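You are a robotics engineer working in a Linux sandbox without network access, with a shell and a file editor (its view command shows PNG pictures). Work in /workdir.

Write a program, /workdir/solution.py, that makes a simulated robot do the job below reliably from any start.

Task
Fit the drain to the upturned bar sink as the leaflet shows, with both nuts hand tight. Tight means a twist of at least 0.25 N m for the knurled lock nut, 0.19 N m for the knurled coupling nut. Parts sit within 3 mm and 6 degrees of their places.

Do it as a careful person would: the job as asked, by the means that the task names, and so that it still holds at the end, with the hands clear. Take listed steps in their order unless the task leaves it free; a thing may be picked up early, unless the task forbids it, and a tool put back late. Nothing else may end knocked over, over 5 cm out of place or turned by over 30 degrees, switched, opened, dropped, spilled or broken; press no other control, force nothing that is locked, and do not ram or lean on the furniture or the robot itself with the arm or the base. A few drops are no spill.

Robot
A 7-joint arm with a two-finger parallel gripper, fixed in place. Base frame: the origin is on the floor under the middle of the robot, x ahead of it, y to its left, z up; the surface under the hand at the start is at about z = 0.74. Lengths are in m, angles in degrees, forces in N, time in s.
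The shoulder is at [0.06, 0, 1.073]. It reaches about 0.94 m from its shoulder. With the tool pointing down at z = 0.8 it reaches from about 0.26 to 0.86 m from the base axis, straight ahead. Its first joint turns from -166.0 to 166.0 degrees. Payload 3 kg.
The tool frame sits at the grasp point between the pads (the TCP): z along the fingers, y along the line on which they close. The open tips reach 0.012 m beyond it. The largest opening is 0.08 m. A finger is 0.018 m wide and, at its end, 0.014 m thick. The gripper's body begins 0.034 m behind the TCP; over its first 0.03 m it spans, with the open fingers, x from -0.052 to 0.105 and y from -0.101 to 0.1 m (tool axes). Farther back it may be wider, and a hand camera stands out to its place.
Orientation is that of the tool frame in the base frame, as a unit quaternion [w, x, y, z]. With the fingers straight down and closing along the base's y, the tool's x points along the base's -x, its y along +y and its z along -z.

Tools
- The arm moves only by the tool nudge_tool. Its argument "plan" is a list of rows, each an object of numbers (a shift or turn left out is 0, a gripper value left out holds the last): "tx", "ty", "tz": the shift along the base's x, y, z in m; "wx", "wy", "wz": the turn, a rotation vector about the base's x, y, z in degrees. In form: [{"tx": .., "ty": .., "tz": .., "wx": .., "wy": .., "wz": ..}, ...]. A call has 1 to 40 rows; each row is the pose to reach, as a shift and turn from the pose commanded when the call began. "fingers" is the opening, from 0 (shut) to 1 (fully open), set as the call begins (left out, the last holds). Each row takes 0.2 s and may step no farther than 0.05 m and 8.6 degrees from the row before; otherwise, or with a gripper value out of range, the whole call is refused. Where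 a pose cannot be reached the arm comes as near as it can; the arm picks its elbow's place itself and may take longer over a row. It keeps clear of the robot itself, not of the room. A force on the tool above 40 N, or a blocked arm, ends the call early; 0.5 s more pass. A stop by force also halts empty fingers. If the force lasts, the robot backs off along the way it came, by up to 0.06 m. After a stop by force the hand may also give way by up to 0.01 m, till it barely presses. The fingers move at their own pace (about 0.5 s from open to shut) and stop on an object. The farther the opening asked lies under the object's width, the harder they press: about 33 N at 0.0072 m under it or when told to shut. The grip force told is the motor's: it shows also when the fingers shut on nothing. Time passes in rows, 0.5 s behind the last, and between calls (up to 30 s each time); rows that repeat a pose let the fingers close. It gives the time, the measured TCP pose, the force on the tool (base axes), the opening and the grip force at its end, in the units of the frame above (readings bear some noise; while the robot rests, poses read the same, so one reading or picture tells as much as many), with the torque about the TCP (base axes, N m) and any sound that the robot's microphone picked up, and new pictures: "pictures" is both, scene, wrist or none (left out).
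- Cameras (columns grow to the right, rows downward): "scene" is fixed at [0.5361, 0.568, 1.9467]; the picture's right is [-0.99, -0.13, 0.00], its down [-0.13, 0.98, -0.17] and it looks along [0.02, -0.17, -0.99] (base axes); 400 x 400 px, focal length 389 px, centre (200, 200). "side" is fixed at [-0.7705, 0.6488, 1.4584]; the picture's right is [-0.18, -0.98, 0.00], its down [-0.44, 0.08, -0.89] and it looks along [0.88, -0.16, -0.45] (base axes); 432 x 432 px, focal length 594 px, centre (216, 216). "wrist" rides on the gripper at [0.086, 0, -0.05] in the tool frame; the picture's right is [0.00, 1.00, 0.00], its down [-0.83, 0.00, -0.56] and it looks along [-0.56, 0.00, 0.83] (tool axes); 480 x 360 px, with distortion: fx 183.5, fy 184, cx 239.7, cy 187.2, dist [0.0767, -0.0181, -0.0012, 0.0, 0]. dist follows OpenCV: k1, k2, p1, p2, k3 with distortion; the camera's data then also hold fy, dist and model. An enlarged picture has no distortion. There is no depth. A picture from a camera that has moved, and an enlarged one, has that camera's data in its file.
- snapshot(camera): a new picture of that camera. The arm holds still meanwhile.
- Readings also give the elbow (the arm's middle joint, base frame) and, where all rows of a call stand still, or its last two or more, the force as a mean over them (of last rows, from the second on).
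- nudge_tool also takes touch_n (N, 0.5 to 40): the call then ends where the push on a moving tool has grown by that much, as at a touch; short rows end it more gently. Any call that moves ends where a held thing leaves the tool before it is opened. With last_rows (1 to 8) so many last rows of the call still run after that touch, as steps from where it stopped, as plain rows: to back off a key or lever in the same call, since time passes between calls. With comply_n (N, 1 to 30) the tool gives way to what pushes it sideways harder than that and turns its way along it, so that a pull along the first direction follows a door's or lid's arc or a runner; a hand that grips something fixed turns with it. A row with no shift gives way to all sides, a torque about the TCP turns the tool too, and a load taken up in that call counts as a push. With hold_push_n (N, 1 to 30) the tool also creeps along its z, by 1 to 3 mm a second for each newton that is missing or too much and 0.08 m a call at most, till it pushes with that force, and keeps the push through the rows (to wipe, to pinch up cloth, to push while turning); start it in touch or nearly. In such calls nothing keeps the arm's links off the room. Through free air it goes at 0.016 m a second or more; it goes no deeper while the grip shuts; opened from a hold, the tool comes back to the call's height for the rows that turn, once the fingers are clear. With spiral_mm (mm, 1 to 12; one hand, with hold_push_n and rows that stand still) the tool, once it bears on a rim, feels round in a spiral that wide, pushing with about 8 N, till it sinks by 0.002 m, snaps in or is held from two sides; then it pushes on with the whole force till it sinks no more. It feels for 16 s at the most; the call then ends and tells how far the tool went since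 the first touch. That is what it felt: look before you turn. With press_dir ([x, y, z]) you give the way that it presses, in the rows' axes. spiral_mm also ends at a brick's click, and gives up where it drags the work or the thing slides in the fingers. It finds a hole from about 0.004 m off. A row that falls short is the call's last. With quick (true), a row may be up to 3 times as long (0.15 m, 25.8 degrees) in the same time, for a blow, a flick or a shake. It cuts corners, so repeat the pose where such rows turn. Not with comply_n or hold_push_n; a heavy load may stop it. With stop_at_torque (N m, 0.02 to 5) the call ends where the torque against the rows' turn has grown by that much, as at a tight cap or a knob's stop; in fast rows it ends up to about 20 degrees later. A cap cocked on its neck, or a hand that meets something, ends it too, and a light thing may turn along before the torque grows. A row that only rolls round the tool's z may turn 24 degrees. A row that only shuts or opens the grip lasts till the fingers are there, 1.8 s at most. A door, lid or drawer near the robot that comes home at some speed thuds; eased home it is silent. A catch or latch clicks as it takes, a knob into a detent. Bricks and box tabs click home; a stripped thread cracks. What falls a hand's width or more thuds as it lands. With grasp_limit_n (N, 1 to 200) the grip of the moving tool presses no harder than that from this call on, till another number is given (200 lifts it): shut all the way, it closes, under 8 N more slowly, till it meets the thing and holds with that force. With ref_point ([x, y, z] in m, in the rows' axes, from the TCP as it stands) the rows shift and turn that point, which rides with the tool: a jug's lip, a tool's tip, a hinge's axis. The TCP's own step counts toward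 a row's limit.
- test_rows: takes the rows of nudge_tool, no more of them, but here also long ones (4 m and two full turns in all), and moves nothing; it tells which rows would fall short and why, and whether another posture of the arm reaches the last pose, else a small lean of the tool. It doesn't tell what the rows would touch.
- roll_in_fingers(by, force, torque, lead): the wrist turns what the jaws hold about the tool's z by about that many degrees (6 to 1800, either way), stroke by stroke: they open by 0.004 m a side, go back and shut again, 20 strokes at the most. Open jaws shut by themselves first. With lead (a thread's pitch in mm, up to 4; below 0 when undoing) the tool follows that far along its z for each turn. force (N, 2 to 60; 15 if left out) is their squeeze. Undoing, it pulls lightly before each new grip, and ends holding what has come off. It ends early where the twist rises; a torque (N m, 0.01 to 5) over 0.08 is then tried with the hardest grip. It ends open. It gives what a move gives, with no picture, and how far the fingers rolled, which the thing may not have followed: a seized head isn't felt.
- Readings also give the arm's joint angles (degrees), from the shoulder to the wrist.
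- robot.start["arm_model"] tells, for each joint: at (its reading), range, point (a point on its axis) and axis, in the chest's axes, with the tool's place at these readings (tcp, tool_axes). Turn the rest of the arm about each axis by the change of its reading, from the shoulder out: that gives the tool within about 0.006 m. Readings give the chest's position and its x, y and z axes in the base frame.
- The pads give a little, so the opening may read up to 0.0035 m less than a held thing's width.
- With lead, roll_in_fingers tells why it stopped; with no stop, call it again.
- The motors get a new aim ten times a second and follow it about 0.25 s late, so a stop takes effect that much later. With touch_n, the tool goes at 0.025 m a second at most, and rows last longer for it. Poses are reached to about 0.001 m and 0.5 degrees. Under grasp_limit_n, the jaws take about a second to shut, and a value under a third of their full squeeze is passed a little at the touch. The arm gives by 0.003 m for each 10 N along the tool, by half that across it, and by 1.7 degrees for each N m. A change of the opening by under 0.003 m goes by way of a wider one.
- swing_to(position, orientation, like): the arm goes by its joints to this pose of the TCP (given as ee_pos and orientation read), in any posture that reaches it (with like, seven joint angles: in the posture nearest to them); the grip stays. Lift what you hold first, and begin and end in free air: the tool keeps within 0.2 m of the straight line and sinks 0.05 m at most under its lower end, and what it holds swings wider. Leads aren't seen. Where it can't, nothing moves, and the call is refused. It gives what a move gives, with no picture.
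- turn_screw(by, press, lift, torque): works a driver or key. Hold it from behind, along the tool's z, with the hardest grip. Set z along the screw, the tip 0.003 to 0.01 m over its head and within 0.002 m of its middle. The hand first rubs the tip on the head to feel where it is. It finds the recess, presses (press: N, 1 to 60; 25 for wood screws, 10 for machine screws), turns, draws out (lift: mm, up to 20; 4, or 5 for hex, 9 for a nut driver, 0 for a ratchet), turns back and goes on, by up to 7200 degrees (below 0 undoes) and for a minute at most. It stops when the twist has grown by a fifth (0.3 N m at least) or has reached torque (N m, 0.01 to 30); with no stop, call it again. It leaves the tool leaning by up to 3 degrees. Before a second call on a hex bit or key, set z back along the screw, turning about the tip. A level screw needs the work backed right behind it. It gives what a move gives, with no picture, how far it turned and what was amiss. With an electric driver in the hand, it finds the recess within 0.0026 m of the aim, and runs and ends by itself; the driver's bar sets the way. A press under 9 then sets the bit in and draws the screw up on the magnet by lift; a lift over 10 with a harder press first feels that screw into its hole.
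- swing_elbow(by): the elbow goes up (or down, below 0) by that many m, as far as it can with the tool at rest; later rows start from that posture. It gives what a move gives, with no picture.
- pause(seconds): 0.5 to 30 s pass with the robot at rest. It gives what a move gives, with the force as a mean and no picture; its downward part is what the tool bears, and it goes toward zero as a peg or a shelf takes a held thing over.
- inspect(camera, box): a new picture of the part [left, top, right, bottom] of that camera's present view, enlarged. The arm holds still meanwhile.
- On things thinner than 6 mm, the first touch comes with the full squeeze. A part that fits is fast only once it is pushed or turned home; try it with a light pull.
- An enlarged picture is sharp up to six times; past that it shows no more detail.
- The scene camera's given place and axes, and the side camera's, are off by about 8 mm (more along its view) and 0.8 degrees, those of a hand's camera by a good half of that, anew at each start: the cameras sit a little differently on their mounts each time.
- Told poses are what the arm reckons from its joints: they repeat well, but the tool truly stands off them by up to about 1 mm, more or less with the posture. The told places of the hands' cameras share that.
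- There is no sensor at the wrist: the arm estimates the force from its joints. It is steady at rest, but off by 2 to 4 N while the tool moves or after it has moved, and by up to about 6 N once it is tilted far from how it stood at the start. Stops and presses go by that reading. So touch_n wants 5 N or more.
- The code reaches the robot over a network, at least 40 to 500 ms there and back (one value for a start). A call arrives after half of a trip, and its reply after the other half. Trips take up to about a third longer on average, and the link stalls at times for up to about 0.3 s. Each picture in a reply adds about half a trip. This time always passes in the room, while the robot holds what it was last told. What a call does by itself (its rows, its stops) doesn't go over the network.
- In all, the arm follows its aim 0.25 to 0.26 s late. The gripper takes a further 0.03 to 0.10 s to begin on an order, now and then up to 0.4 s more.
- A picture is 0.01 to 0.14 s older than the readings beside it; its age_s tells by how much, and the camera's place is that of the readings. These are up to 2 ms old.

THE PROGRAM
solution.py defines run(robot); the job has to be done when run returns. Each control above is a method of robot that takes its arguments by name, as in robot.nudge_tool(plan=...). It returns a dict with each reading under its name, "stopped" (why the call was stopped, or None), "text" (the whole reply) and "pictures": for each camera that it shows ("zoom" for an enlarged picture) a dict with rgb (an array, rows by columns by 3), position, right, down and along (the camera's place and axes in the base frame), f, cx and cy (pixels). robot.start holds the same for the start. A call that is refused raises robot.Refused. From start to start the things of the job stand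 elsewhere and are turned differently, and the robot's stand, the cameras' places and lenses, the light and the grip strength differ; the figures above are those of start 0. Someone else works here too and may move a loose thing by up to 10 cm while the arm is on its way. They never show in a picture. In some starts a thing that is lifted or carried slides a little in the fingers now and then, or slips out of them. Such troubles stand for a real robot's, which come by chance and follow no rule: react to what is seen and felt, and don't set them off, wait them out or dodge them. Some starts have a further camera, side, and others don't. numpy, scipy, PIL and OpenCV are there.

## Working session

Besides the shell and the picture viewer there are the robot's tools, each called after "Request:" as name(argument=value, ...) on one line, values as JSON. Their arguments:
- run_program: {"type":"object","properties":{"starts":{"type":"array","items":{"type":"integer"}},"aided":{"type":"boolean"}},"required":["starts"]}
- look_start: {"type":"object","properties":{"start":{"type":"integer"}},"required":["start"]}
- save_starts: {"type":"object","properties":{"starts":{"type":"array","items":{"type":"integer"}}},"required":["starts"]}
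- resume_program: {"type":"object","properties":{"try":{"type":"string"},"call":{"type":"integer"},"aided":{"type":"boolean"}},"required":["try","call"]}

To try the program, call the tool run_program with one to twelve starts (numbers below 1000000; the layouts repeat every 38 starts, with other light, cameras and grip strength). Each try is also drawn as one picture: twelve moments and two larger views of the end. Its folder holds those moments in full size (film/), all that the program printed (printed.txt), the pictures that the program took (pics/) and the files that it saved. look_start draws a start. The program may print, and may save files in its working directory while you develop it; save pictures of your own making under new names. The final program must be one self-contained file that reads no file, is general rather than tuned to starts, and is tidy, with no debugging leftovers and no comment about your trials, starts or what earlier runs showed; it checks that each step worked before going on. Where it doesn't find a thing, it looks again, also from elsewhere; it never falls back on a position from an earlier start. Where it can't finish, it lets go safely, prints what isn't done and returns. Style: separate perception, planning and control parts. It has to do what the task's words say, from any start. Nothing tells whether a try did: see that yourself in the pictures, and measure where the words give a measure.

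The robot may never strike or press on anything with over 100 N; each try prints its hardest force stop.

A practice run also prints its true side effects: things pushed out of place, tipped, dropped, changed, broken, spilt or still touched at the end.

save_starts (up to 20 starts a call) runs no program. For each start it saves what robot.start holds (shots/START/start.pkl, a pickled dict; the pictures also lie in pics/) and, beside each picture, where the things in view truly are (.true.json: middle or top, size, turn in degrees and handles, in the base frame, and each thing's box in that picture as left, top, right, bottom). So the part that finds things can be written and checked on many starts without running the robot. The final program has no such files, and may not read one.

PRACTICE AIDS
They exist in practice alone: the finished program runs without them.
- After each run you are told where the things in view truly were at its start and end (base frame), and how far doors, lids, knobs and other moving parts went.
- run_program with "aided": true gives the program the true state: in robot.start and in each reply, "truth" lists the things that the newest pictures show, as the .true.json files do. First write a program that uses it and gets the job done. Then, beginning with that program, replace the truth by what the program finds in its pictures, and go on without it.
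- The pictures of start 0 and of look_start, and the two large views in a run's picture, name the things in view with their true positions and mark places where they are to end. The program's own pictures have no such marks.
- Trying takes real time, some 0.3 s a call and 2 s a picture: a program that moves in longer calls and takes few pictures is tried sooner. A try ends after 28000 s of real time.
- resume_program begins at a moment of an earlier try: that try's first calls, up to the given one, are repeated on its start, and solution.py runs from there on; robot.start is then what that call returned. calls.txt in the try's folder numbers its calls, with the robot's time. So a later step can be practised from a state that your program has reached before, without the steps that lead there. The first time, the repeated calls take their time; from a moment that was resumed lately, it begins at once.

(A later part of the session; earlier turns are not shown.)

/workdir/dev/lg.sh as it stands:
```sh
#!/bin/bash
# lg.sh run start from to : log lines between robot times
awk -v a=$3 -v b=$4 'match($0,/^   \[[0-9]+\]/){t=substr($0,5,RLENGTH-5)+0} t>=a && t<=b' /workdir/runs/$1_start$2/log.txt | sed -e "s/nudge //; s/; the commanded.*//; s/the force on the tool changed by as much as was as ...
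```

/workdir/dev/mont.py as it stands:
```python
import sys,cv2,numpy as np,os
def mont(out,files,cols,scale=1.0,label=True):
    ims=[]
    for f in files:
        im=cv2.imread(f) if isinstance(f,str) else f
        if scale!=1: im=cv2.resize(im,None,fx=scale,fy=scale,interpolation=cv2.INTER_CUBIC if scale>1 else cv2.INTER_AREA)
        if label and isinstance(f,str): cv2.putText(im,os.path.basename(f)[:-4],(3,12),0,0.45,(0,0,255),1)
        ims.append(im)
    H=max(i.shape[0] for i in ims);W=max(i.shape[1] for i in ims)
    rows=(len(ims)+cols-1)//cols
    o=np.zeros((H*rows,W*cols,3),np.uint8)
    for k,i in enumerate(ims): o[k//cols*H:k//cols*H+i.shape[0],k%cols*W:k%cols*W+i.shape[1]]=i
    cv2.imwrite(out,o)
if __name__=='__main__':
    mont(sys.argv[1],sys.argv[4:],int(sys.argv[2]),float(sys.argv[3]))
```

```bash
cd /workdir && cat src/e_job.py
```

```text
# ======================================================================================
# The job
# ======================================================================================

@dataclass
class Record:
    """A picture of a square of the bench, with the poses that the hand and the sink then had."""
    HALF = 0.25
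    square: np.ndarray
    view: View
    hand: Pose
    sink: Pose


class Fitter:
    """Takes the steps of the leaflet, and checks each before the next."""
    TRIES = 16

    def __init__(self, robot):
        self.arm = Arm(robot)
        self.eye = Eye(robot, self.arm)
        self.scene = self.planner = None
        self.part = self.held = self.taken_at = None
        self.astray = False
        self.blocked, self.records = [], []

    # ---- getting about ----

    def go(self, goal):
        """Takes the hand to the goal. Down among the parts it goes slowly, and stops at a touch."""
        points = hand_points(self.arm.gap)
        if self.held is not None:
            points = np.vstack([points, self.held.to_world(self.part.frame())])
        route = self.planner.route(self.arm.aim, goal, points)
        free = len(route)
        while free and route[free - 1].to_world(points)[:, 2].min() < self.scene.over_parts - 0.01:
            free -= 1
        if not (self.arm.follow(route[:free], 0.2 if self.held is None else 0.16, rest=2)
                and self.arm.follow(route[free:], 0.025, rest=2, touch_n=10)):
            self.blocked.append(goal)
            raise Failure("the arm was stopped on its way")
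        self.arm.make_up_miss()

    def look_from(self, hand):
        self.go(hand)
        self.arm.raise_elbow()
        if self.arm.gap < FULL_GAP - 2 * MM:
            self.arm.open()

    def look_at(self, part, poses, reach, fit=examine):
        frame = np.vstack([pose.to_world(part.frame(4 * MM + max(reach))) for pose in poses])
        return fit(self.eye.close_up(frame, self.scene.screens(part)), part, poses, reach)

    # ---- the sink ----

    def glimpse_sink(self):
        """The best sighting of the sink in whole pictures from where the hand is."""
        places = lattice((0.9, 0.9, 0), 0.12) + (TABLE_Z + SINK.BOARD_THICKNESS + SINK.HEIGHT) * UP
        places = places[np.abs(np.hypot(places[:, 0], places[:, 1]) - 0.6) < 0.32]
        return max((spot_sink(view, places[view.shows(places, 10)], 0.12) for view in self.eye.overviews()),
                   key=lambda sighting: sighting.score)

    def find_sink(self):
        """Looks for the sink from high up, from one place after another. Returns its pose."""
        planner = self.planner or Planner(self.arm.kinematics, None)
        first = planner.bearing(self.arm.pose.p)
        for swing in (None, 0, -35, 35, -70, 70):
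            if swing is not None:
                self.fly(planner, planner.from_polar([0.45, np.clip(first + swing, -120, 120), 1.15, 0, 0, 0]))
            glimpse = self.glimpse_sink()
            if glimpse.score < 0.35:
                continue
            guess = glimpse.pose
            self.fly(planner, planner.within_reach(Pose(guess.p + 0.2 * UP, hand_axes(planner.bearing(guess.p)))))
            seen = spot_sink(self.eye.close_up(guess.to_world(SINK.frame(0.12))), [guess.p], 0.08)
            if seen.score > 0.4:
                return seen.pose
        raise Failure("the sink is not to be seen")

    def fly(self, planner, goal):
        """Goes to a pose that lies above everything on the table."""
        start = planner.within_reach(self.arm.aim.shifted(max(0.0, 1.08 - self.arm.aim.p[2]) * UP))
        if not self.arm.follow([start] + planner.between(start, goal), rest=2):
            raise Failure("the arm was stopped on its way")
        self.arm.raise_elbow()

    def measure_sink(self):
        """Finds the sink and learns from it how the hand camera sits on its mount."""
        for _ in range(3):
            guess = self.find_sink()
            self.scene = Scene(guess)
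            self.planner = Planner(self.arm.kinematics, self.scene)
            views = []
            for spin, lean, ahead, up in ((0, 0, 0.04, 0.1), (0, 28, -0.03, 0.08), (80, 0, 0, 0.05),
                                          (80, -20, 0.06, 0.08), (-70, 0, 0, 0.05), (0, 0, 0, 0.05)):
                yaw = self.planner.bearing(guess.p) + spin
                self.go(self.planner.within_reach(Pose(guess.p + up * UP + ahead * heading(yaw), hand_axes(yaw, lean))))
                views.append(self.eye.close_up(guess.to_world(SINK.frame(0.065))))
            mount, sink, misfit = calibrate(views, guess)
            if misfit < 0.8 and min(fit_score(view, SINK, sink) for view in views) > 0.25:
                self.eye.mount = mount
                self.scene = self.planner.scene = Scene(sink)
                return
        raise Failure("the sink could not be measured")

    def check_sink(self):
        """Measures the sink anew from close by. If it has gone, finds it again and returns False."""
        screens = self.scene.screens()[1:] + ([(self.part, self.arm.pose @ self.held)] if self.held is not None else [])
        sink = self.scene.sink
        view = self.eye.close_up(sink.to_world(SINK.frame(0.06)), screens)
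        seen = examine_sink(view, [sink.turned(turn(a * UP), sink.p) for a in (-4, -2, 0, 2, 4)], 6 * MM)
        self.scene.sink = seen.pose if seen.score > 0.25 else self.find_sink()
        return seen.score > 0.25

    # ---- finding parts ----

    def look_over(self, middle, half, height, unlike=None):
        """Takes the hand camera that high over a square of the bench, if asked at right angles to a view.

        Returns points on the square, and points on and over it.
        """
        middle, screens = flat(middle) + self.scene.ground(middle) * UP, self.scene.screens()
        square = middle + lattice((half, half, 0), half / 2) @ self.scene.bench.R.T
        space = np.vstack([square, middle + 0.8 * (square - middle) + min(half, TAILPIECE.height) * UP])

        def merit(hand):
            view = self.eye.preview(hand, screens)
            swing = azimuth(view.camera.p - middle) - azimuth(unlike.camera.p - middle) if unlike else 90
            return view.shows(space).mean() * min(1.0, 1.3 * abs(np.sin(np.radians(swing))))

        self.look_from(self.planner.lookout(self.arm.aim, middle, height, merit))
        return square, space

    def confirm(self, guess, reach):
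        """Takes a close look at a part that seems to be there."""
        part, pose = guess.shape, guess.pose
        poses = [pose]
        if part is not TAILPIECE and not has_toppled(part, pose):
            poses += leaning(Pose(pose.p, turn_onto(top_side(part, pose), UP) @ pose.R), [15])
        return self.look_at(part, poses, reach, examine_both_ways if self.astray and part is self.part else examine)

    def scan(self, middle, half, height):
        """Looks over a square of the bench and notes the parts that stand in it."""
        scene, screens = self.scene, self.scene.screens(TAILPIECE)
        square, space = self.look_over(middle, half, height)
        near, wide = self.eye.close_up(square, screens), self.eye.close_up(space, screens)
        known = [seen for part, seen in scene.loose.items() if wide.holds(part, seen.pose)]
        guesses = [Sighting(seen.shape, seen.pose, 1.0) for seen in known]
        floor = scene.floor(middle, half)
        for part in [part for part in PARTS if part not in scene.fitted] + [HOLDER]:
            view = wide if part is TAILPIECE else near
            guesses += spot_part(view, part, floor[view.shows(floor, -20)], Scene.TILE, scene.ground)
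        found = []
        for guess in sorted(guesses, key=lambda guess: -guess.score):
            if guess.score > LEAST_SCORE and not any(clash(guess, seen) and seen.score > SURE_SCORE for seen in found):
                found.append(self.confirm(guess, (6 * MM, 6 * MM, 4 * MM)))
        for seen in known:
            del scene.loose[seen.shape]
        for seen in sorted(found, key=lambda seen: seen.score):
            if seen.score > FAIR_SCORE and seen.score > min(SURE_SCORE, scene.loose.get(seen.shape, seen).score - 0.01):
                scene.note(seen)

    def survey(self, part):
        """Looks the bench over on both sides of the sink, and then before and behind it, till the part shows."""
        sides = sorted(self.scene.bench.to_world([(-0.3, 0, 0), (0.3, 0, 0)]), key=lambda p: apart(p, self.arm.pose.p))
        for middle in sides + list(self.scene.bench.to_world([(0, -0.17, 0), (0, 0.17, 0)])):
            with contextlib.suppress(NoWay):
                self.scan(middle, 0.2, 0.3)
            if part in self.scene.loose and self.scene.loose[part].score > SURE_SCORE:
                return

    def take_stock(self):
        """Looks for the parts that have not been seen yet, so that nothing is set down on them."""
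        sought = self.scene.loose[self.part]
        for part in PARTS:
            if part not in self.scene.fitted and part not in self.scene.loose:
                self.survey(part)
        self.scene.note(sought)

    def record(self):
        """Keeps pictures of the whole bench, to tell later where something has fallen."""
        for middle in self.scene.bench.to_world([(0.3, -0.03, 0), (0, 0, 0), (-0.3, -0.03, 0)]):
            with contextlib.suppress(NoWay):
                height = 0.3 + (self.scene.board_z - self.scene.ground(middle)) / 2
                square, _ = self.look_over(middle, Record.HALF, height)
                square[:, 2] = self.scene.board_z
                self.records.append(Record(square, self.eye.close_up(square), self.arm.aim, self.scene.sink))

    def new_places(self):
        """Yields the places that now show most of what the kept pictures do not, apart from the spud."""
        top = TAILPIECE.height if TAILPIECE in self.scene.fitted else 0.01
        screens = [(block, self.scene.sink) for block in (SINK.BOWL, Block([-0.03, -0.03, -0.047], [0.03, 0.03, top]))]
        peaks, places = [], []
        for record in self.records:
            self.look_from(record.hand)
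            points, was = self.scene.chart(record.square.mean(axis=0), Record.HALF, record.sink)
            peaks += novelties(record.view, self.eye.close_up(record.square, screens), was, points)
        for _, point in sorted(peaks, key=lambda peak: -peak[0]):
            if self.scene.within(point, Scene.TABLE) and all(apart(point, place) > 0.03 for place in places):
                places.append(point)
        yield from places[:8]

    def study_at(self, part, place):
        """Looks at a place from two sides for a part that may lie in any way."""
        views = []
        for _ in range(2):
            _, space = self.look_over(place, 0.06 + part.height / 4, 0.16, *views)
            views.append(self.eye.close_up(space, self.scene.screens(part)))
        return study(views, part, flat(place) + self.scene.ground(place) * UP)

    def find_fallen(self, part):
        """Looks for the part where it was last, and then where the bench has changed."""
        last = self.scene.loose.pop(part, None)
        best = Sighting(part, None, LEAST_SCORE)
        for place in itertools.chain([last.pose.p] if last else [], self.new_places()):
            with contextlib.suppress(NoWay):
                best = max(best, self.study_at(part, place), key=lambda sighting: sighting.score)
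            if best.score > FAIR_SCORE:
                break
        if best.pose:
            self.scan(best.pose.p, 0.13, 0.19)
            self.scene.note(best)

    def find_standing(self, part):
        """Looks for the part among those that are laid out, and then from closer by."""
        for _ in range(2):
            if part not in self.scene.loose:
                self.survey(part)
            if part not in self.scene.loose:
                return
            place = self.scene.loose[part].pose.p
            self.scan(place, 0.13, 0.19)
            if part in self.scene.loose and apart(self.scene.loose[part].pose.p, place) < 0.06:
                return

    def locate(self, part):
        """Makes sure where the part lies and what lies round it."""
        for find in (self.find_standing, self.find_fallen)[::-1 if self.astray else 1]:
            find(part)
            if part in self.scene.loose:
                return
            self.astray = True

    # ---- taking parts ----

    def approach(self, part):
        """Brings the open fingers over the part and measures it from there. Returns the grasp."""
        seen = self.scene.loose[part]
        grasp = self.planner.grasp(self.arm.aim, part, seen.pose, self.blocked)
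        for _ in range(4):
            self.go(grasp.hover)
            seen = self.confirm(seen, (9 * MM, 9 * MM, 6 * MM))
            if seen.score < 0.33:
                del self.scene.loose[part]
                raise Failure("it is not where it seemed to be")
            self.scene.note(seen)
            grasp = self.planner.grasp(self.arm.aim, part, seen.pose, self.blocked)
            if (np.linalg.norm(grasp.hover.p - self.arm.aim.p) < 5 * MM
                    and np.linalg.norm(rotvec_of(grasp.hover.R @ self.arm.aim.R.T)) < 8):
                break
        self.go(grasp.hover)
        return grasp

    def pick(self, part):
        handling = HANDLING[part]
        grasp = self.approach(part)
        self.arm.open(grasp.opening)
        self.arm.follow([grasp.pose], 0.012 if part in THIN_RINGS else 0.025, rest=1, touch_n=6)
        on_its_side = lies_on_its_side(part, self.scene.loose[part].pose)
        if self.arm.pose.p[2] - grasp.pose.p[2] > (7 * MM if on_its_side or handling.toe < 0 else 2.5 * MM):
            self.blocked.append(grasp.pose)
            raise Failure("the fingers met something on the way down")
        self.arm.grip(handling.force)
        if not 0.6 * grasp.width < self.arm.gap < grasp.width + 4 * MM:
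            self.arm.open(grasp.opening)
            self.blocked.append(grasp.pose)
            raise Failure("the fingers did not close on it")
        self.held, self.taken_at = self.arm.pose.inverse() @ self.scene.loose.pop(part).pose, self.arm.pose
        if on_its_side:
            self.held = self.held.turned(turn_onto(self.held.axis, self.held.axis * [1, 0, 1]), np.zeros(3))
        if not self.arm.follow([grasp.hover], 0.025, touch_n=15):
            raise Failure("it does not come up")

    def shove(self, part):
        """Slides a part that lies out of reach, or too near other things, along the ground with one finger."""
        for _ in range(2):
            over, down, *slide = self.planner.shoving(part, self.scene.loose[part].pose, self.blocked)
            self.look_from(over)
            seen = self.confirm(self.scene.loose[part], (9 * MM, 9 * MM, 4 * MM))
            if seen.score > FAIR_SCORE:
                self.scene.note(seen)
        self.blocked.append(over)
        self.arm.follow([down], 0.025, touch_n=6)
        self.arm.follow([step.shifted((self.arm.aim.p[2] - down.p[2]) * UP) for step in slide], 0.025, touch_n=10)
        self.scene.loose[part].pose.p += flat(self.arm.pose.p - down.p)
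        self.arm.shift(0.04 * UP, touch_n=20)

    def check_hold(self):
        """Measures how the part sits in the fingers."""
        hand, part = self.arm.pose, self.part
        if self.arm.gap < 0.5 * HANDLING[part].width:
            raise Slip("it is no longer in the fingers")
        pose = hand @ self.held
        for swings, cocks, reach in (((0, -8, 8), [], 4 * MM), (range(-40, 41, 10), [14], 12 * MM)):
            poses = [pose.turned(turn(a * hand.R[:, 1]), pose.p) for a in swings] + leaning(pose, cocks)[1:]
            seen = self.look_at(part, poses, [reach] * 3)
            if seen.fit > 0.42:
                break
        if seen.fit < 0.25:
            raise Failure("it cannot be made out in the fingers")
        self.held = hand.inverse() @ seen.pose

    def set_down(self, hand):
        """Lowers the held part till it stands, with the hand at about that pose, and lets go."""
        self.go(hand.shifted(0.02 * UP))
        self.arm.shift(-0.022 * UP, 0.015, touch_n=7)
        self.release()

    def release(self):
        self.arm.open(self.arm.gap + 0.012)
        self.note_parting()

    def note_parting(self):
        """Notes where the held part has left the hand."""
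        self.scene.note(Sighting(self.part, self.arm.pose @ self.held, 0.0))
        self.held = None

    def set_up(self, part):
        """Turns a part that had toppled toward upright, as far as this hold allows."""
        self.check_hold()
        self.set_down(self.planner.setting_up(self.arm.aim, part, self.held, self.arm.gap))
        self.arm.shift(0.04 * UP, touch_n=20)

    def put_back(self):
        """Sets the held part back where it was taken, or else on what is under it."""
        try:
            self.set_down(self.taken_at)
        except Slip:
            raise
        except Failure:
            self.arm.shift((self.scene.board_z - self.arm.aim.p[2]) * UP, 0.025, touch_n=7)

    def let_go(self, trouble):
        """After trouble: puts down a part that is still held, and lifts the hand clear."""
        self.astray |= self.held is not None
        if self.held is not None and not isinstance(trouble, Slip):
            with contextlib.suppress(Slip):
                self.put_back()
        if self.held is not None:
            self.note_parting()
        self.arm.open(self.arm.gap + 6 * MM)
        if self.scene and self.planner.clearance([self.arm.pose], hand_points(self.arm.gap)) < 0.06:
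            self.arm.shift(0.04 * UP, rest=2, touch_n=20)
        self.arm.resync()

    # ---- setting parts on the spud ----

    def aim_point(self, part, foot):
        """Where the part's middle has to be, with its foot that high, to pass what it goes over."""
        point = self.scene.on_axis(part, foot).p
        if part is COUPLING_NUT:
            point[:2] = (self.scene.sink @ self.scene.fitted[TAILPIECE]).to_world(TAILPIECE.height / 2 * UP)[:2]
        return point

    def align(self, part):
        """Brings the held part upright over the spud, by sight of both."""
        foot = HANDLING[part].entry + (0.045 if part is COUPLING_NUT else 0.011)
        for _ in range(5):
            axes = self.planner.placing(self.arm.aim, part, self.held, self.arm.gap)
            self.go(self.planner.presenting(part, self.held, axes, self.aim_point(part, foot)))
            self.check_hold()
            if not self.check_sink():
                continue
            if part is COUPLING_NUT:
                self.check_tailpiece()
            goal = self.planner.presenting(part, self.held, self.arm.pose.R, self.aim_point(part, foot))
            if apart(goal.p, self.arm.pose.p) < 2 * MM and np.linalg.norm(rotvec_of(goal.R @ self.arm.pose.R.T)) < 3:
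                return goal
        raise Failure("it could not be lined up with the spud")

    def check_tailpiece(self):
        pose = self.scene.sink @ self.scene.fitted[TAILPIECE]
        screens = self.scene.screens(TAILPIECE) + ([(self.part, self.arm.pose @ self.held)] if self.held is not None else [])
        seen = examine(self.eye.close_up(pose.to_world(TAILPIECE.frame(6 * MM)), screens), TAILPIECE, [pose], [2 * MM] * 3)
        if seen.fit < 0.25:
            raise Failure("the tailpiece is not to be seen on the spud")
        self.scene.note_fitted(TAILPIECE, seen.pose)

    def lower(self, part, over):
        """Lowers the part from the pose over the spud. Returns whether it went on."""
        handling = HANDLING[part]
        start = over.shifted((handling.entry + 6 * MM - self.scene.foot(part, over @ self.held)) * UP)
        lowest = self.planner.lowest_foot(part, self.held, over.R, self.arm.gap)
        if lowest > handling.entry + 5 * MM:
            start = over
        self.arm.settle(start, 0.2 * MM)
        self.arm.shift((lowest - self.scene.foot(part, self.arm.aim @ self.held)) * UP, 0.012, rest=1, touch_n=6)
        foot = self.scene.foot(part, self.arm.pose @ self.held)
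        if foot < max(lowest, handling.seat) + 3 * MM or (part in WIDE_RINGS and foot < -0.015):
            return True
        self.arm.shift(0.015 * UP)
        return False

    def place(self, part):
        for attempt in range(6):
            offset = 0.6 * MM * heading(90 * attempt) * (attempt > 1)
            if self.lower(part, self.align(part).shifted(offset)):
                break
        else:
            raise Failure("it does not go on")
        self.release()
        self.arm.shift(0.015 * UP, 0.03)

    def look_at_seat(self, part, seat):
        """Looks at the part on the spud, where its foot is to be at the seat."""
        top = max(HANDLING[part].entry, seat + part.height, 0.0)
        axes = hand_axes(self.planner.bearing(self.scene.sink.p) + np.clip(self.planner.spin(self.arm.aim), -60, 120))
        for _ in range(2):
            self.look_from(Pose(self.scene.sink.p + (top + 0.035) * UP, axes))
            if self.check_sink():
                break
        seen = self.look_at(part, [self.scene.on_axis(part, seat)], (1.5 * MM, 1.5 * MM, 2.5 * MM))
        if seen.score < 0.65 or not self.sits(seen, seat):
            tips = [3, 6] if part is TAILPIECE else [7, 14, 22]
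            other = self.look_at(part, leaning(self.scene.on_axis(part, seat + 0.014), tips), (4 * MM, 4 * MM, 0.016))
            seen = max(seen, other, key=lambda sighting: sighting.score)
        return seen

    def sits(self, seen, seat):
        part, pose = seen.shape, seen.pose
        return (seen.score > 0.47 and abs(self.scene.foot(part, pose) - seat) < 2.2 * MM
                and apart(pose.p, self.scene.sink.p) < 2.5 * MM and tilt(part, pose) < 4.5)

    def press_down(self, part, pose):
        way = self.planner.pressing(part, pose, 0.07)
        self.go(way[0])
        self.arm.open(0.07)
        self.arm.settle(way[0])
        self.arm.follow(way[1:], 0.012, rest=1, touch_n=10)

    def seat(self, part):
        """Returns whether the part sits in its place. A thin ring that hangs on the spud is pushed down."""
        seat = HANDLING[part].seat
        self.scene.loose.pop(part, None)
        for _ in range(5):
            seen = self.look_at_seat(part, seat)
            if self.sits(seen, seat):
                self.scene.note_fitted(part, seen.pose)
                return True
            if seen.score < LEAST_SCORE or part not in THIN_RINGS:
                break
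            self.press_down(part, seen.pose)
        self.astray = True
        if seen.score > FAIR_SCORE:
            self.scene.note(seen)
        return False

    def is_at_spud(self, part):
        return part in self.scene.loose and apart(self.scene.loose[part].pose.p, self.scene.sink.p) < 0.015

    def bring(self, part):
        """One attempt at getting the part to its place. Returns whether it sits there."""
        if not self.is_at_spud(part):
            self.locate(part)
        if self.is_at_spud(part) or part not in self.scene.loose:
            if self.seat(part):
                return True
            if part not in self.scene.loose:
                raise Failure("it is not to be seen")
        if has_toppled(part, self.scene.loose[part].pose):
            self.take_stock()
        try:
            self.pick(part)
        except NoWay:
            self.shove(part)
            return False
        if has_toppled(part, self.arm.pose @ self.held):
            self.set_up(part)
            return False
        self.place(part)
        return self.seat(part)

    def fit(self, part):
        self.part, self.taken_at, self.blocked, self.astray = part, None, [], False
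        for _ in range(self.TRIES):
            try:
                if self.bring(part):
                    return
            except Failure as trouble:
                print(f"The {part.name}: {trouble}.")
                self.let_go(trouble)
        raise Failure(f"the {part.name} could not be fitted")

    # ---- tightening ----

    def grip_nut(self, force):
        self.arm.grip(force)
        if abs(self.arm.gap - HANDLING[self.part].width) > 6 * MM:
            self.arm.open(HANDLING[self.part].width + 0.012)
            raise Failure("the fingers did not close on the nut")

    def try_twist(self, hand_at):
        """Turns the nut with the hardest grip, which slips round on the knurl of a tight one. Returns the twist.

        The arm's reading has a bias, so the twist is what the highest readings lie above the one with open fingers.
        """
        self.grip_nut(33)
        readings = []
        for angle in np.linspace(0, TRIAL_STROKE, 11)[1:]:
            self.arm.follow([hand_at(angle)], rest=1)
            readings.append(self.arm.twist)
        self.arm.open(HANDLING[self.part].width + 0.012)
        return np.mean(sorted(readings)[-3:]) - self.arm.mean_twist(2)

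    def turn_home(self, part):
        """Works the nut like a ratchet, with a light grip till it is down. Returns the twist that it then took twice."""
        nut = (self.scene.sink @ self.scene.fitted[part]).p
        first, last = self.planner.stroke(part, nut)
        opening, turned, twists = HANDLING[part].width + 0.012, 35, []

        def hand_at(angle, back=0.0):
            return self.planner.on_nut(part, nut + PITCH * first / 360 * UP, first + angle, back)

        def swing_back():
            self.arm.follow([hand_at(angle) for angle in np.linspace(turned, 0, 10)], rest=2)

        def angle_to_go():
            return 360 * (self.scene.foot(part, upright(nut)) - TIGHT_SEAT[part]) / PITCH

        self.go(hand_at(turned, 0.065))
        self.arm.open(opening)
        if not self.arm.follow([hand_at(turned)], 0.025, touch_n=10):
            raise Failure("the fingers met something beside the nut")
        for count in range(32):
            swing_back()
            seen = self.look_at(part, [upright(nut)], (5 * MM, 5 * MM, 2.5 * MM))
            if seen.fit < 0.25:
                raise Failure("the nut is not to be seen between the fingers")
            nut = nut + (seen.pose.p - nut) * (1.0 if apart(seen.pose.p, nut) > 2 * MM else 0.6 * UP)
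            self.arm.settle(hand_at(0), 0.6 * MM)
            if not twists:
                self.grip_nut(15)
                turned = min(max(angle_to_go(), 70), last - first)
                self.arm.follow([hand_at(angle) for angle in np.linspace(0, turned, int(turned / 5) + 1)[1:]], spin=30)
                self.arm.open(opening)
                nut = nut - PITCH * turned / 360 * UP
                if count < 18 and angle_to_go() > 80:
                    continue
                swing_back()
            twist, turned = self.try_twist(hand_at), TRIAL_STROKE
            twists = twists + [twist] if twist > 1.4 * TIGHT_TWIST[part] else []
            if len(twists) == 2:
                self.arm.follow([hand_at(turned, 0.065)], 0.05)
                return np.mean(twists)
        raise Failure("it does not get tight")

    def tighten(self, part):
        """Returns the twist that the nut has taken, once it is also seen to be all the way down."""
        for _ in range(3):
            twist = None
            try:
                twist = self.turn_home(part)
            except Failure as trouble:
                print(f"The {part.name}: {trouble}.")
                self.let_go(trouble)
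            seen = self.look_at_seat(part, TIGHT_SEAT[part])
            if seen.score > FAIR_SCORE:
                self.scene.note_fitted(part, seen.pose)
            if twist and self.sits(seen, TIGHT_SEAT[part]):
                return twist
        raise Failure(f"the {part.name} could not be tightened")

    def work(self, to_do):
        """Takes the steps in their order, and strikes each off the list when it is done."""
        self.measure_sink()
        self.record()
        while to_do:
            step, part = to_do[0]
            if step == "fit":
                self.fit(part)
                print(f"The {part.name} is in its place.")
            else:
                print(f"The {part.name} is tight: it took {self.tighten(part):.2f} N m.")
            del to_do[0]
        self.arm.shift(0.03 * UP)


def run(robot):
    to_do = [(step, part) for part in PARTS for step in ("fit", "tighten") if step == "fit" or part in TIGHT_TWIST]
    fitter = Fitter(robot)
    try:
        fitter.work(to_do)
    except Failure as trouble:
        print(f"Stopped: {trouble}.")
        print("Not done:", ", ".join(f"{step} the {part.name}" for step, part in to_do))
        with contextlib.suppress(Failure):
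            fitter.let_go(trouble)
```

```bash
cd /workdir && bash dev/lg.sh 038 86 60 180 220; python3 dev/mont.py /tmp/m.png 4 0.8 runs/038_start86/d02[2-9]*.jpg runs/038_start86/d03[0-5]*.jpg
```

```text
   [63] n11  p[128.1 491.5 939. ] F[-1.3  4.  -0.6] Mz-0.23 g80.1/0.1
  spot 2.4s sc 1.1 r gasket 0.62/1.0 [129.8 512.9 757.7] T0
  spot 1.8s sc 0.9 ion ring 0.49/1.0 [ 64.8 609.6 752.9] T0
  spot 2.9s sc 1.1 ure ring 0.45/0.5 [130.  514.5 752.6] T2
  spot 2.0s sc 0.8 lock nut 0.47/0.8 [138.1 658.6 755.2] T1
  spot 0.6s sc 1.1 n holder 0.29/1.0 [129.1 512.  751.8] T2
  #13 confirm 3.1s scale 2.9: pressure ring fit 0.63 col 1.00 p[256.1 724.2 749.4] tilt 16.3
  #14 confirm 2.6s scale 3.2: knurled lock nut fit 0.58 col 0.56 p[138.5 661.9 752.8] tilt 1.4
  #15 confirm 3.2s scale 4.3: rubber gasket fit 0.81 col 1.00 p[130.  513.3 758.2] tilt 0.9
  #16 confirm 3.0s scale 3.6: fibre friction ring fit 0.69 col 1.00 p[ 65.9 605.6 757.5] tilt 0.6
  #17 confirm 1.6s scale 3.2: knurled lock nut fit 0.57 col 0.50 p[138.5 662.2 752.4] tilt 1.4
  scan 34.4s SCAN lock nut 0.40; ure ring 0.63; ion ring 0.69; r gasket 0.81
  grasp 4.6s polar [505.4  84.8 764.   27.4   0.   -0. ] open 11 body 38
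   [73] n8  p[106.1 503.  869.6] F[-0.7  2.5 -1.8] Mz-0.22 g80.1/0.1
   [78] n20 {touch_n: 10} p[106.7 503.2 794.6] F[-2.9  1.4 -0.3] Mz-0.06 g80.1/0.1
  #18 confirm 2.7s scale 4.4: rubber gasket fit 0.73 col 1.00 p[130.2 513.6 758.9] tilt 0.6
  grasp 9.3s polar [505.7  84.8 764.6  27.4   0.   -0. ] open 11 body 38
   [81] n3 {touch_n: 10} p[106.7 503.2 794.6] F[-2.8  1.1 -0.3] Mz-0.06 g80.1/0.1
   [83] n3 {fingers: 0.14} p[106.7 503.2 794.6] F[-3.1  0.5  0. ] Mz-0.08 g10.9/0.0
   [86] n14 {touch_n: 6} p[106.5 504.2 769.4] F[-2.3 -0.5  0.5] Mz-0.21 g10.9/0.1 j3 6 stopped in row 14: TOUCH
   [88] n8 {fingers: 0.0, N: 15.0} p[106.4 504.2 769.4] F[-2.1 -0.2  0.9] Mz-0.25 g5.7/15.6
   [90] n6 {touch_n: 15} p[105.8 503.5 794.6] F[-1.   0.9 -2.7] Mz-0.23 g5.7/14.9
  placing 4.3s polar [31.6 -0.2 -0.7]
   [95] n18  p[330.7 388.2 929.8] F[-0.9 -0.2 -1.6] Mz-0.26 g5.7/15.3
  #19 check_hold 0.5s scale 5.5: rubber gasket fit 0.41 col 0.98 p[358.6 389.6 918. ] tilt 2.2
  #20 check_hold 2.6s scale 3.3: rubber gasket fit 0.45 col 1.00 p[361.1 393.6 915.7] tilt 2.0
  check_hold 4.7s held [ -8.2 -29.6  14.4] [ -2.1   0.9 -57.3]
  #21 check_sink 0.2s scale 3.0: bar sink fit 0.60 col 1.00 p[357.2 386.2 906.8] tilt 0.0
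  placing 1.4s polar [32.5  0.9 -2.1]
   [98] n3  p[327.4 380.2 933.5] F[-0.8  2.2  0.5] Mz-0.22 g5.7/14.9
  #22 check_hold 0.9s scale 5.9: rubber gasket fit 0.53 col 1.00 p[356.4 384.4 920. ] tilt 1.0
  check_hold 1.6s held [ -6.4 -28.6  13.5] [ -2.6   1.5 -57.2]
  #23 check_sink 0.8s scale 2.9: bar sink fit 0.61 col 1.00 p[357.3 385.9 906.5] tilt 0.0
   [100] n3  p[328.3 381.4 927.9] F[-1.7  2.2  0.3] Mz-0.1 g5.7/14.3
   [101] n3  p[328.4 381.7 927.5] F[-0.8  2.4 -2.5] Mz-0.21 g5.7/15.0
   [102] n3  p[328.7 381.7 928.9] F[-3.3  1.5 -1.6] Mz-0.22 g5.7/15.0
   [104] n5 {touch_n: 6} p[328.5 381.6 920.6] F[-0.7  0.2  0. ] Mz-0.24 g5.7/15.0
  lower 5.3s True foot -1.6
   [105] n3 {fingers: 0.221} p[328.6 381.5 920.6] F[-1.6  1.1  0.4] Mz-0.26 g17.7/0.0
   [106] n3  p[328.1 381.7 935.6] F[-1.4  2.7 -1.4] Mz-0.26 g17.7/0.1
   [108] n3  p[357.3 385.6 941.6] F[-1.7  2.8 -0.6] Mz-0.34 g17.7/0.1
   [109] n3 {fingers: 1.0} p[357.3 385.6 941.6] F[-2.7  2.9 -0.1] Mz-0.36 g79.6/0.1
  #24 check_sink 0.4s scale 3.1: bar sink fit 0.59 col 1.00 p[356.8 385.9 906.7] tilt 0.0
  #25 look_at_seat 0.3s scale 5.4: rubber gasket fit 0.10 col 0.09 p[356.9 387.7 858.3] tilt 4.0
  #26 look_at_seat 0.5s scale 3.9: rubber gasket fit 0.40 col 0.88 p[355.8 384.8 891.2] tilt 22.6
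   [113] n12  p[346.1 375.6 926.6] F[-0.7  1.   0.3] Mz-0.27 g79.6/0.0
   [114] n3 {fingers: 0.875} p[346.1 375.6 926.6] F[-0.6  1.2 -0.1] Mz-0.24 g70.2/0.1
   [116] n3  p[345.9 375.7 927.2] F[-1.   1.7 -0.5] Mz-0.14 g70.2/0.0
   [121] n25 {touch_n: 10} p[348.5 378.4 876.3] F[-1.5  1.9  2.5] Mz-0.19 g70.2/0.0
   [123] n5  p[356.1 386.3 941.8] F[-1.5  1.8  0.4] Mz-0.08 g70.2/0.0
   [124] n3 {fingers: 1.0} p[356.1 386.3 941.8] F[-1.3  1.1  0.1] Mz-0.06 g80.1/0.1
  #27 check_sink 1.0s scale 3.9: bar sink fit 0.55 col 1.00 p[356.6 385.9 907. ] tilt 0.0
  #28 look_at_seat 0.3s scale 5.5: rubber gasket fit 0.16 col 0.39 p[355.9 385.4 861.7] tilt 1.9
  #29 look_at_seat 1.2s scale 3.3: rubber gasket fit 0.29 col 1.00 p[351.3 386.8 868.8] tilt 25.0
   [126] n3  p[366.7 396.4 926.5] F[-0.4  1.  -1.2] Mz-0.14 g80.1/0.2
   [127] n3 {fingers: 0.875} p[366.7 396.4 926.6] F[-0.4  1.4 -1. ] Mz-0.1 g69.9/0.0
   [128] n3  p[366.8 396.5 926.6] F[-0.2  1.  -0.3] Mz-0.25 g69.9/0.0
   [130] n3  p[367.2 396.1 926.5] F[-2.6  2.5 -0.5] Mz-0.22 g69.9/0.1
   [134] n24 {touch_n: 10} p[366.2 393.7 898.5] F[1.9 3.  2.5] Mz-0.02 g69.4/0.1 j3 -5 stopped in row 17: TOUCH
   [135] n4  p[354.9 385.  941.1] F[-0.1  0.9 -1.1] Mz-0.3 g69.9/0.0
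   [136] n2  p[354.9 385.1 941. ] F[ 0.   0.3 -0.4] Mz-0.29 g69.9/0.1
   [137] n3  p[356.5 386.1 942.7] F[-2.5  1.3 -0.6] Mz-0.12 g69.9/0.1
   [138] n3 {fingers: 1.0} p[356.5 386.1 942.7] F[-1.5  2.6  0. ] Mz-0.04 g79.8/0.1
  #30 check_sink 0.2s scale 4.0: bar sink fit 0.54 col 1.00 p[356.6 385.7 907. ] tilt 0.0
  #31 look_at_seat 0.1s scale 5.3: rubber gasket fit 0.10 col 0.35 p[354.9 387.3 856.8] tilt 0.6
  #32 look_at_seat 0.4s scale 3.3: rubber gasket fit 0.31 col 1.00 p[351.7 386.5 869.9] tilt 25.5
   [140] n4  p[368.6 395.1 927.4] F[-1.   2.6 -0.6] Mz-0.13 g79.8/0.0
   [142] n3 {fingers: 0.875} p[368.6 395.2 927.4] F[-1.   2.8 -1.1] Mz-0.16 g69.7/0.1
   [143] n3  p[368.5 395.2 927.5] F[-3.2  2.2 -0.4] Mz-0.25 g69.7/0.0
   [144] n3  p[368.2 393.9 926.8] F[-1.3  2.7  0. ] Mz-0.27 g69.7/0.0
   [145] n3  p[368.7 394.  927.3] F[-2.7  3.5 -0.7] Mz-0.25 g69.7/0.1
   [150] n24 {touch_n: 10} p[365.5 392.8 889.4] F[-0.9  3.9  1.3] Mz-0.12 g69.7/0.0 j3 -3 stopped in row 21: TOUCH
   [151] n4  p[355.8 384.7 941.6] F[-2.4  2.5 -0.7] Mz0.02 g69.7/0.1
   [153] n3 {fingers: 1.0} p[355.9 384.7 941.6] F[-2.2  2.  -0.6] Mz-0.02 g79.8/0.0
  #33 check_sink 0.2s scale 3.6: bar sink fit 0.52 col 1.00 p[356.7 385.7 906.9] tilt 0.0
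  #34 look_at_seat 0.2s scale 5.5: rubber gasket fit 0.12 col 0.80 p[354.3 387.1 862.9] tilt 1.9
  #35 look_at_seat 0.2s scale 3.3: rubber gasket fit 0.25 col 0.88 p[349.3 388.8 869.1] tilt 2.8
   [158] n20  p[ 479.3  131.  1048.3] F[-3.4  0.9 -1.2] Mz-0.23 g79.8/0.1
  #36 NOV 
   [162] n15  p[ 310.4  379.6 1103.8] F[-0.2  1.5 -0.9] Mz-0.05 g79.8/0.1
  #37 NOV 
   [167] n15  p[ 115.2  505.7 1048.5] F[-0.6  1.6  0.4] Mz-0.04 g79.8/0.2
   [168] swing n0 {by: 0.2} p[ 115.2  505.7 1048.6] F[-1.2  1.2  0.4] Mz-0.04 g79.8/0.1 j3 23 out of reach, approached as far as the arm can: row 1
  #38 NOV 
   [171] n11  p[ 186.8  540.6 1048.8] F[-3.4  1.8  0.5] Mz-0.2 g79.8/0.1
  spot 1.7s sc 0.7 ion ring 0.45/1.0 [ 62.8 608.  749.8] T2
  spot 2.6s sc 0.8 ure ring 0.58/1.0 [255.2 720.8 751.1] T16
  spot 1.7s sc 0.7 lock nut 0.52/0.6 [138.  658.1 755.2] T2
  spot 3.1s sc 0.8 d washer 0.28/1.0 [245.2 720.3 757.7] T16; d washer 0.28/1.0 [266.3 718.8 748.7] T0
  spot 2.8s sc 0.8 ling nut 0.33/0.9 [248.7 715.4 756.6] T15
  spot 3.5s sc 0.8 n holder 0.42/1.0 [258.6 721.2 751.7] T15
  #39 confirm 2.4s scale 2.7: knurled lock nut fit 0.64 col 0.40 p[138.2 659.8 753.4] tilt 0.6
  #40 confirm 2.4s scale 2.8: pressure ring fit 0.64 col 1.00 p[255.1 722.9 748.4] tilt 16.1
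  #41 confirm 1.8s scale 2.7: fibre friction ring fit 0.67 col 1.00 p[ 64.9 606.4 754. ] tilt 0.4
  #42 confirm 1.3s scale 2.7: knurled lock nut fit 0.63 col 0.39 p[138.7 658.5 755.8] tilt 0.8
  scan 36.0s SCAN ure ring 0.64; ion ring 0.67
```

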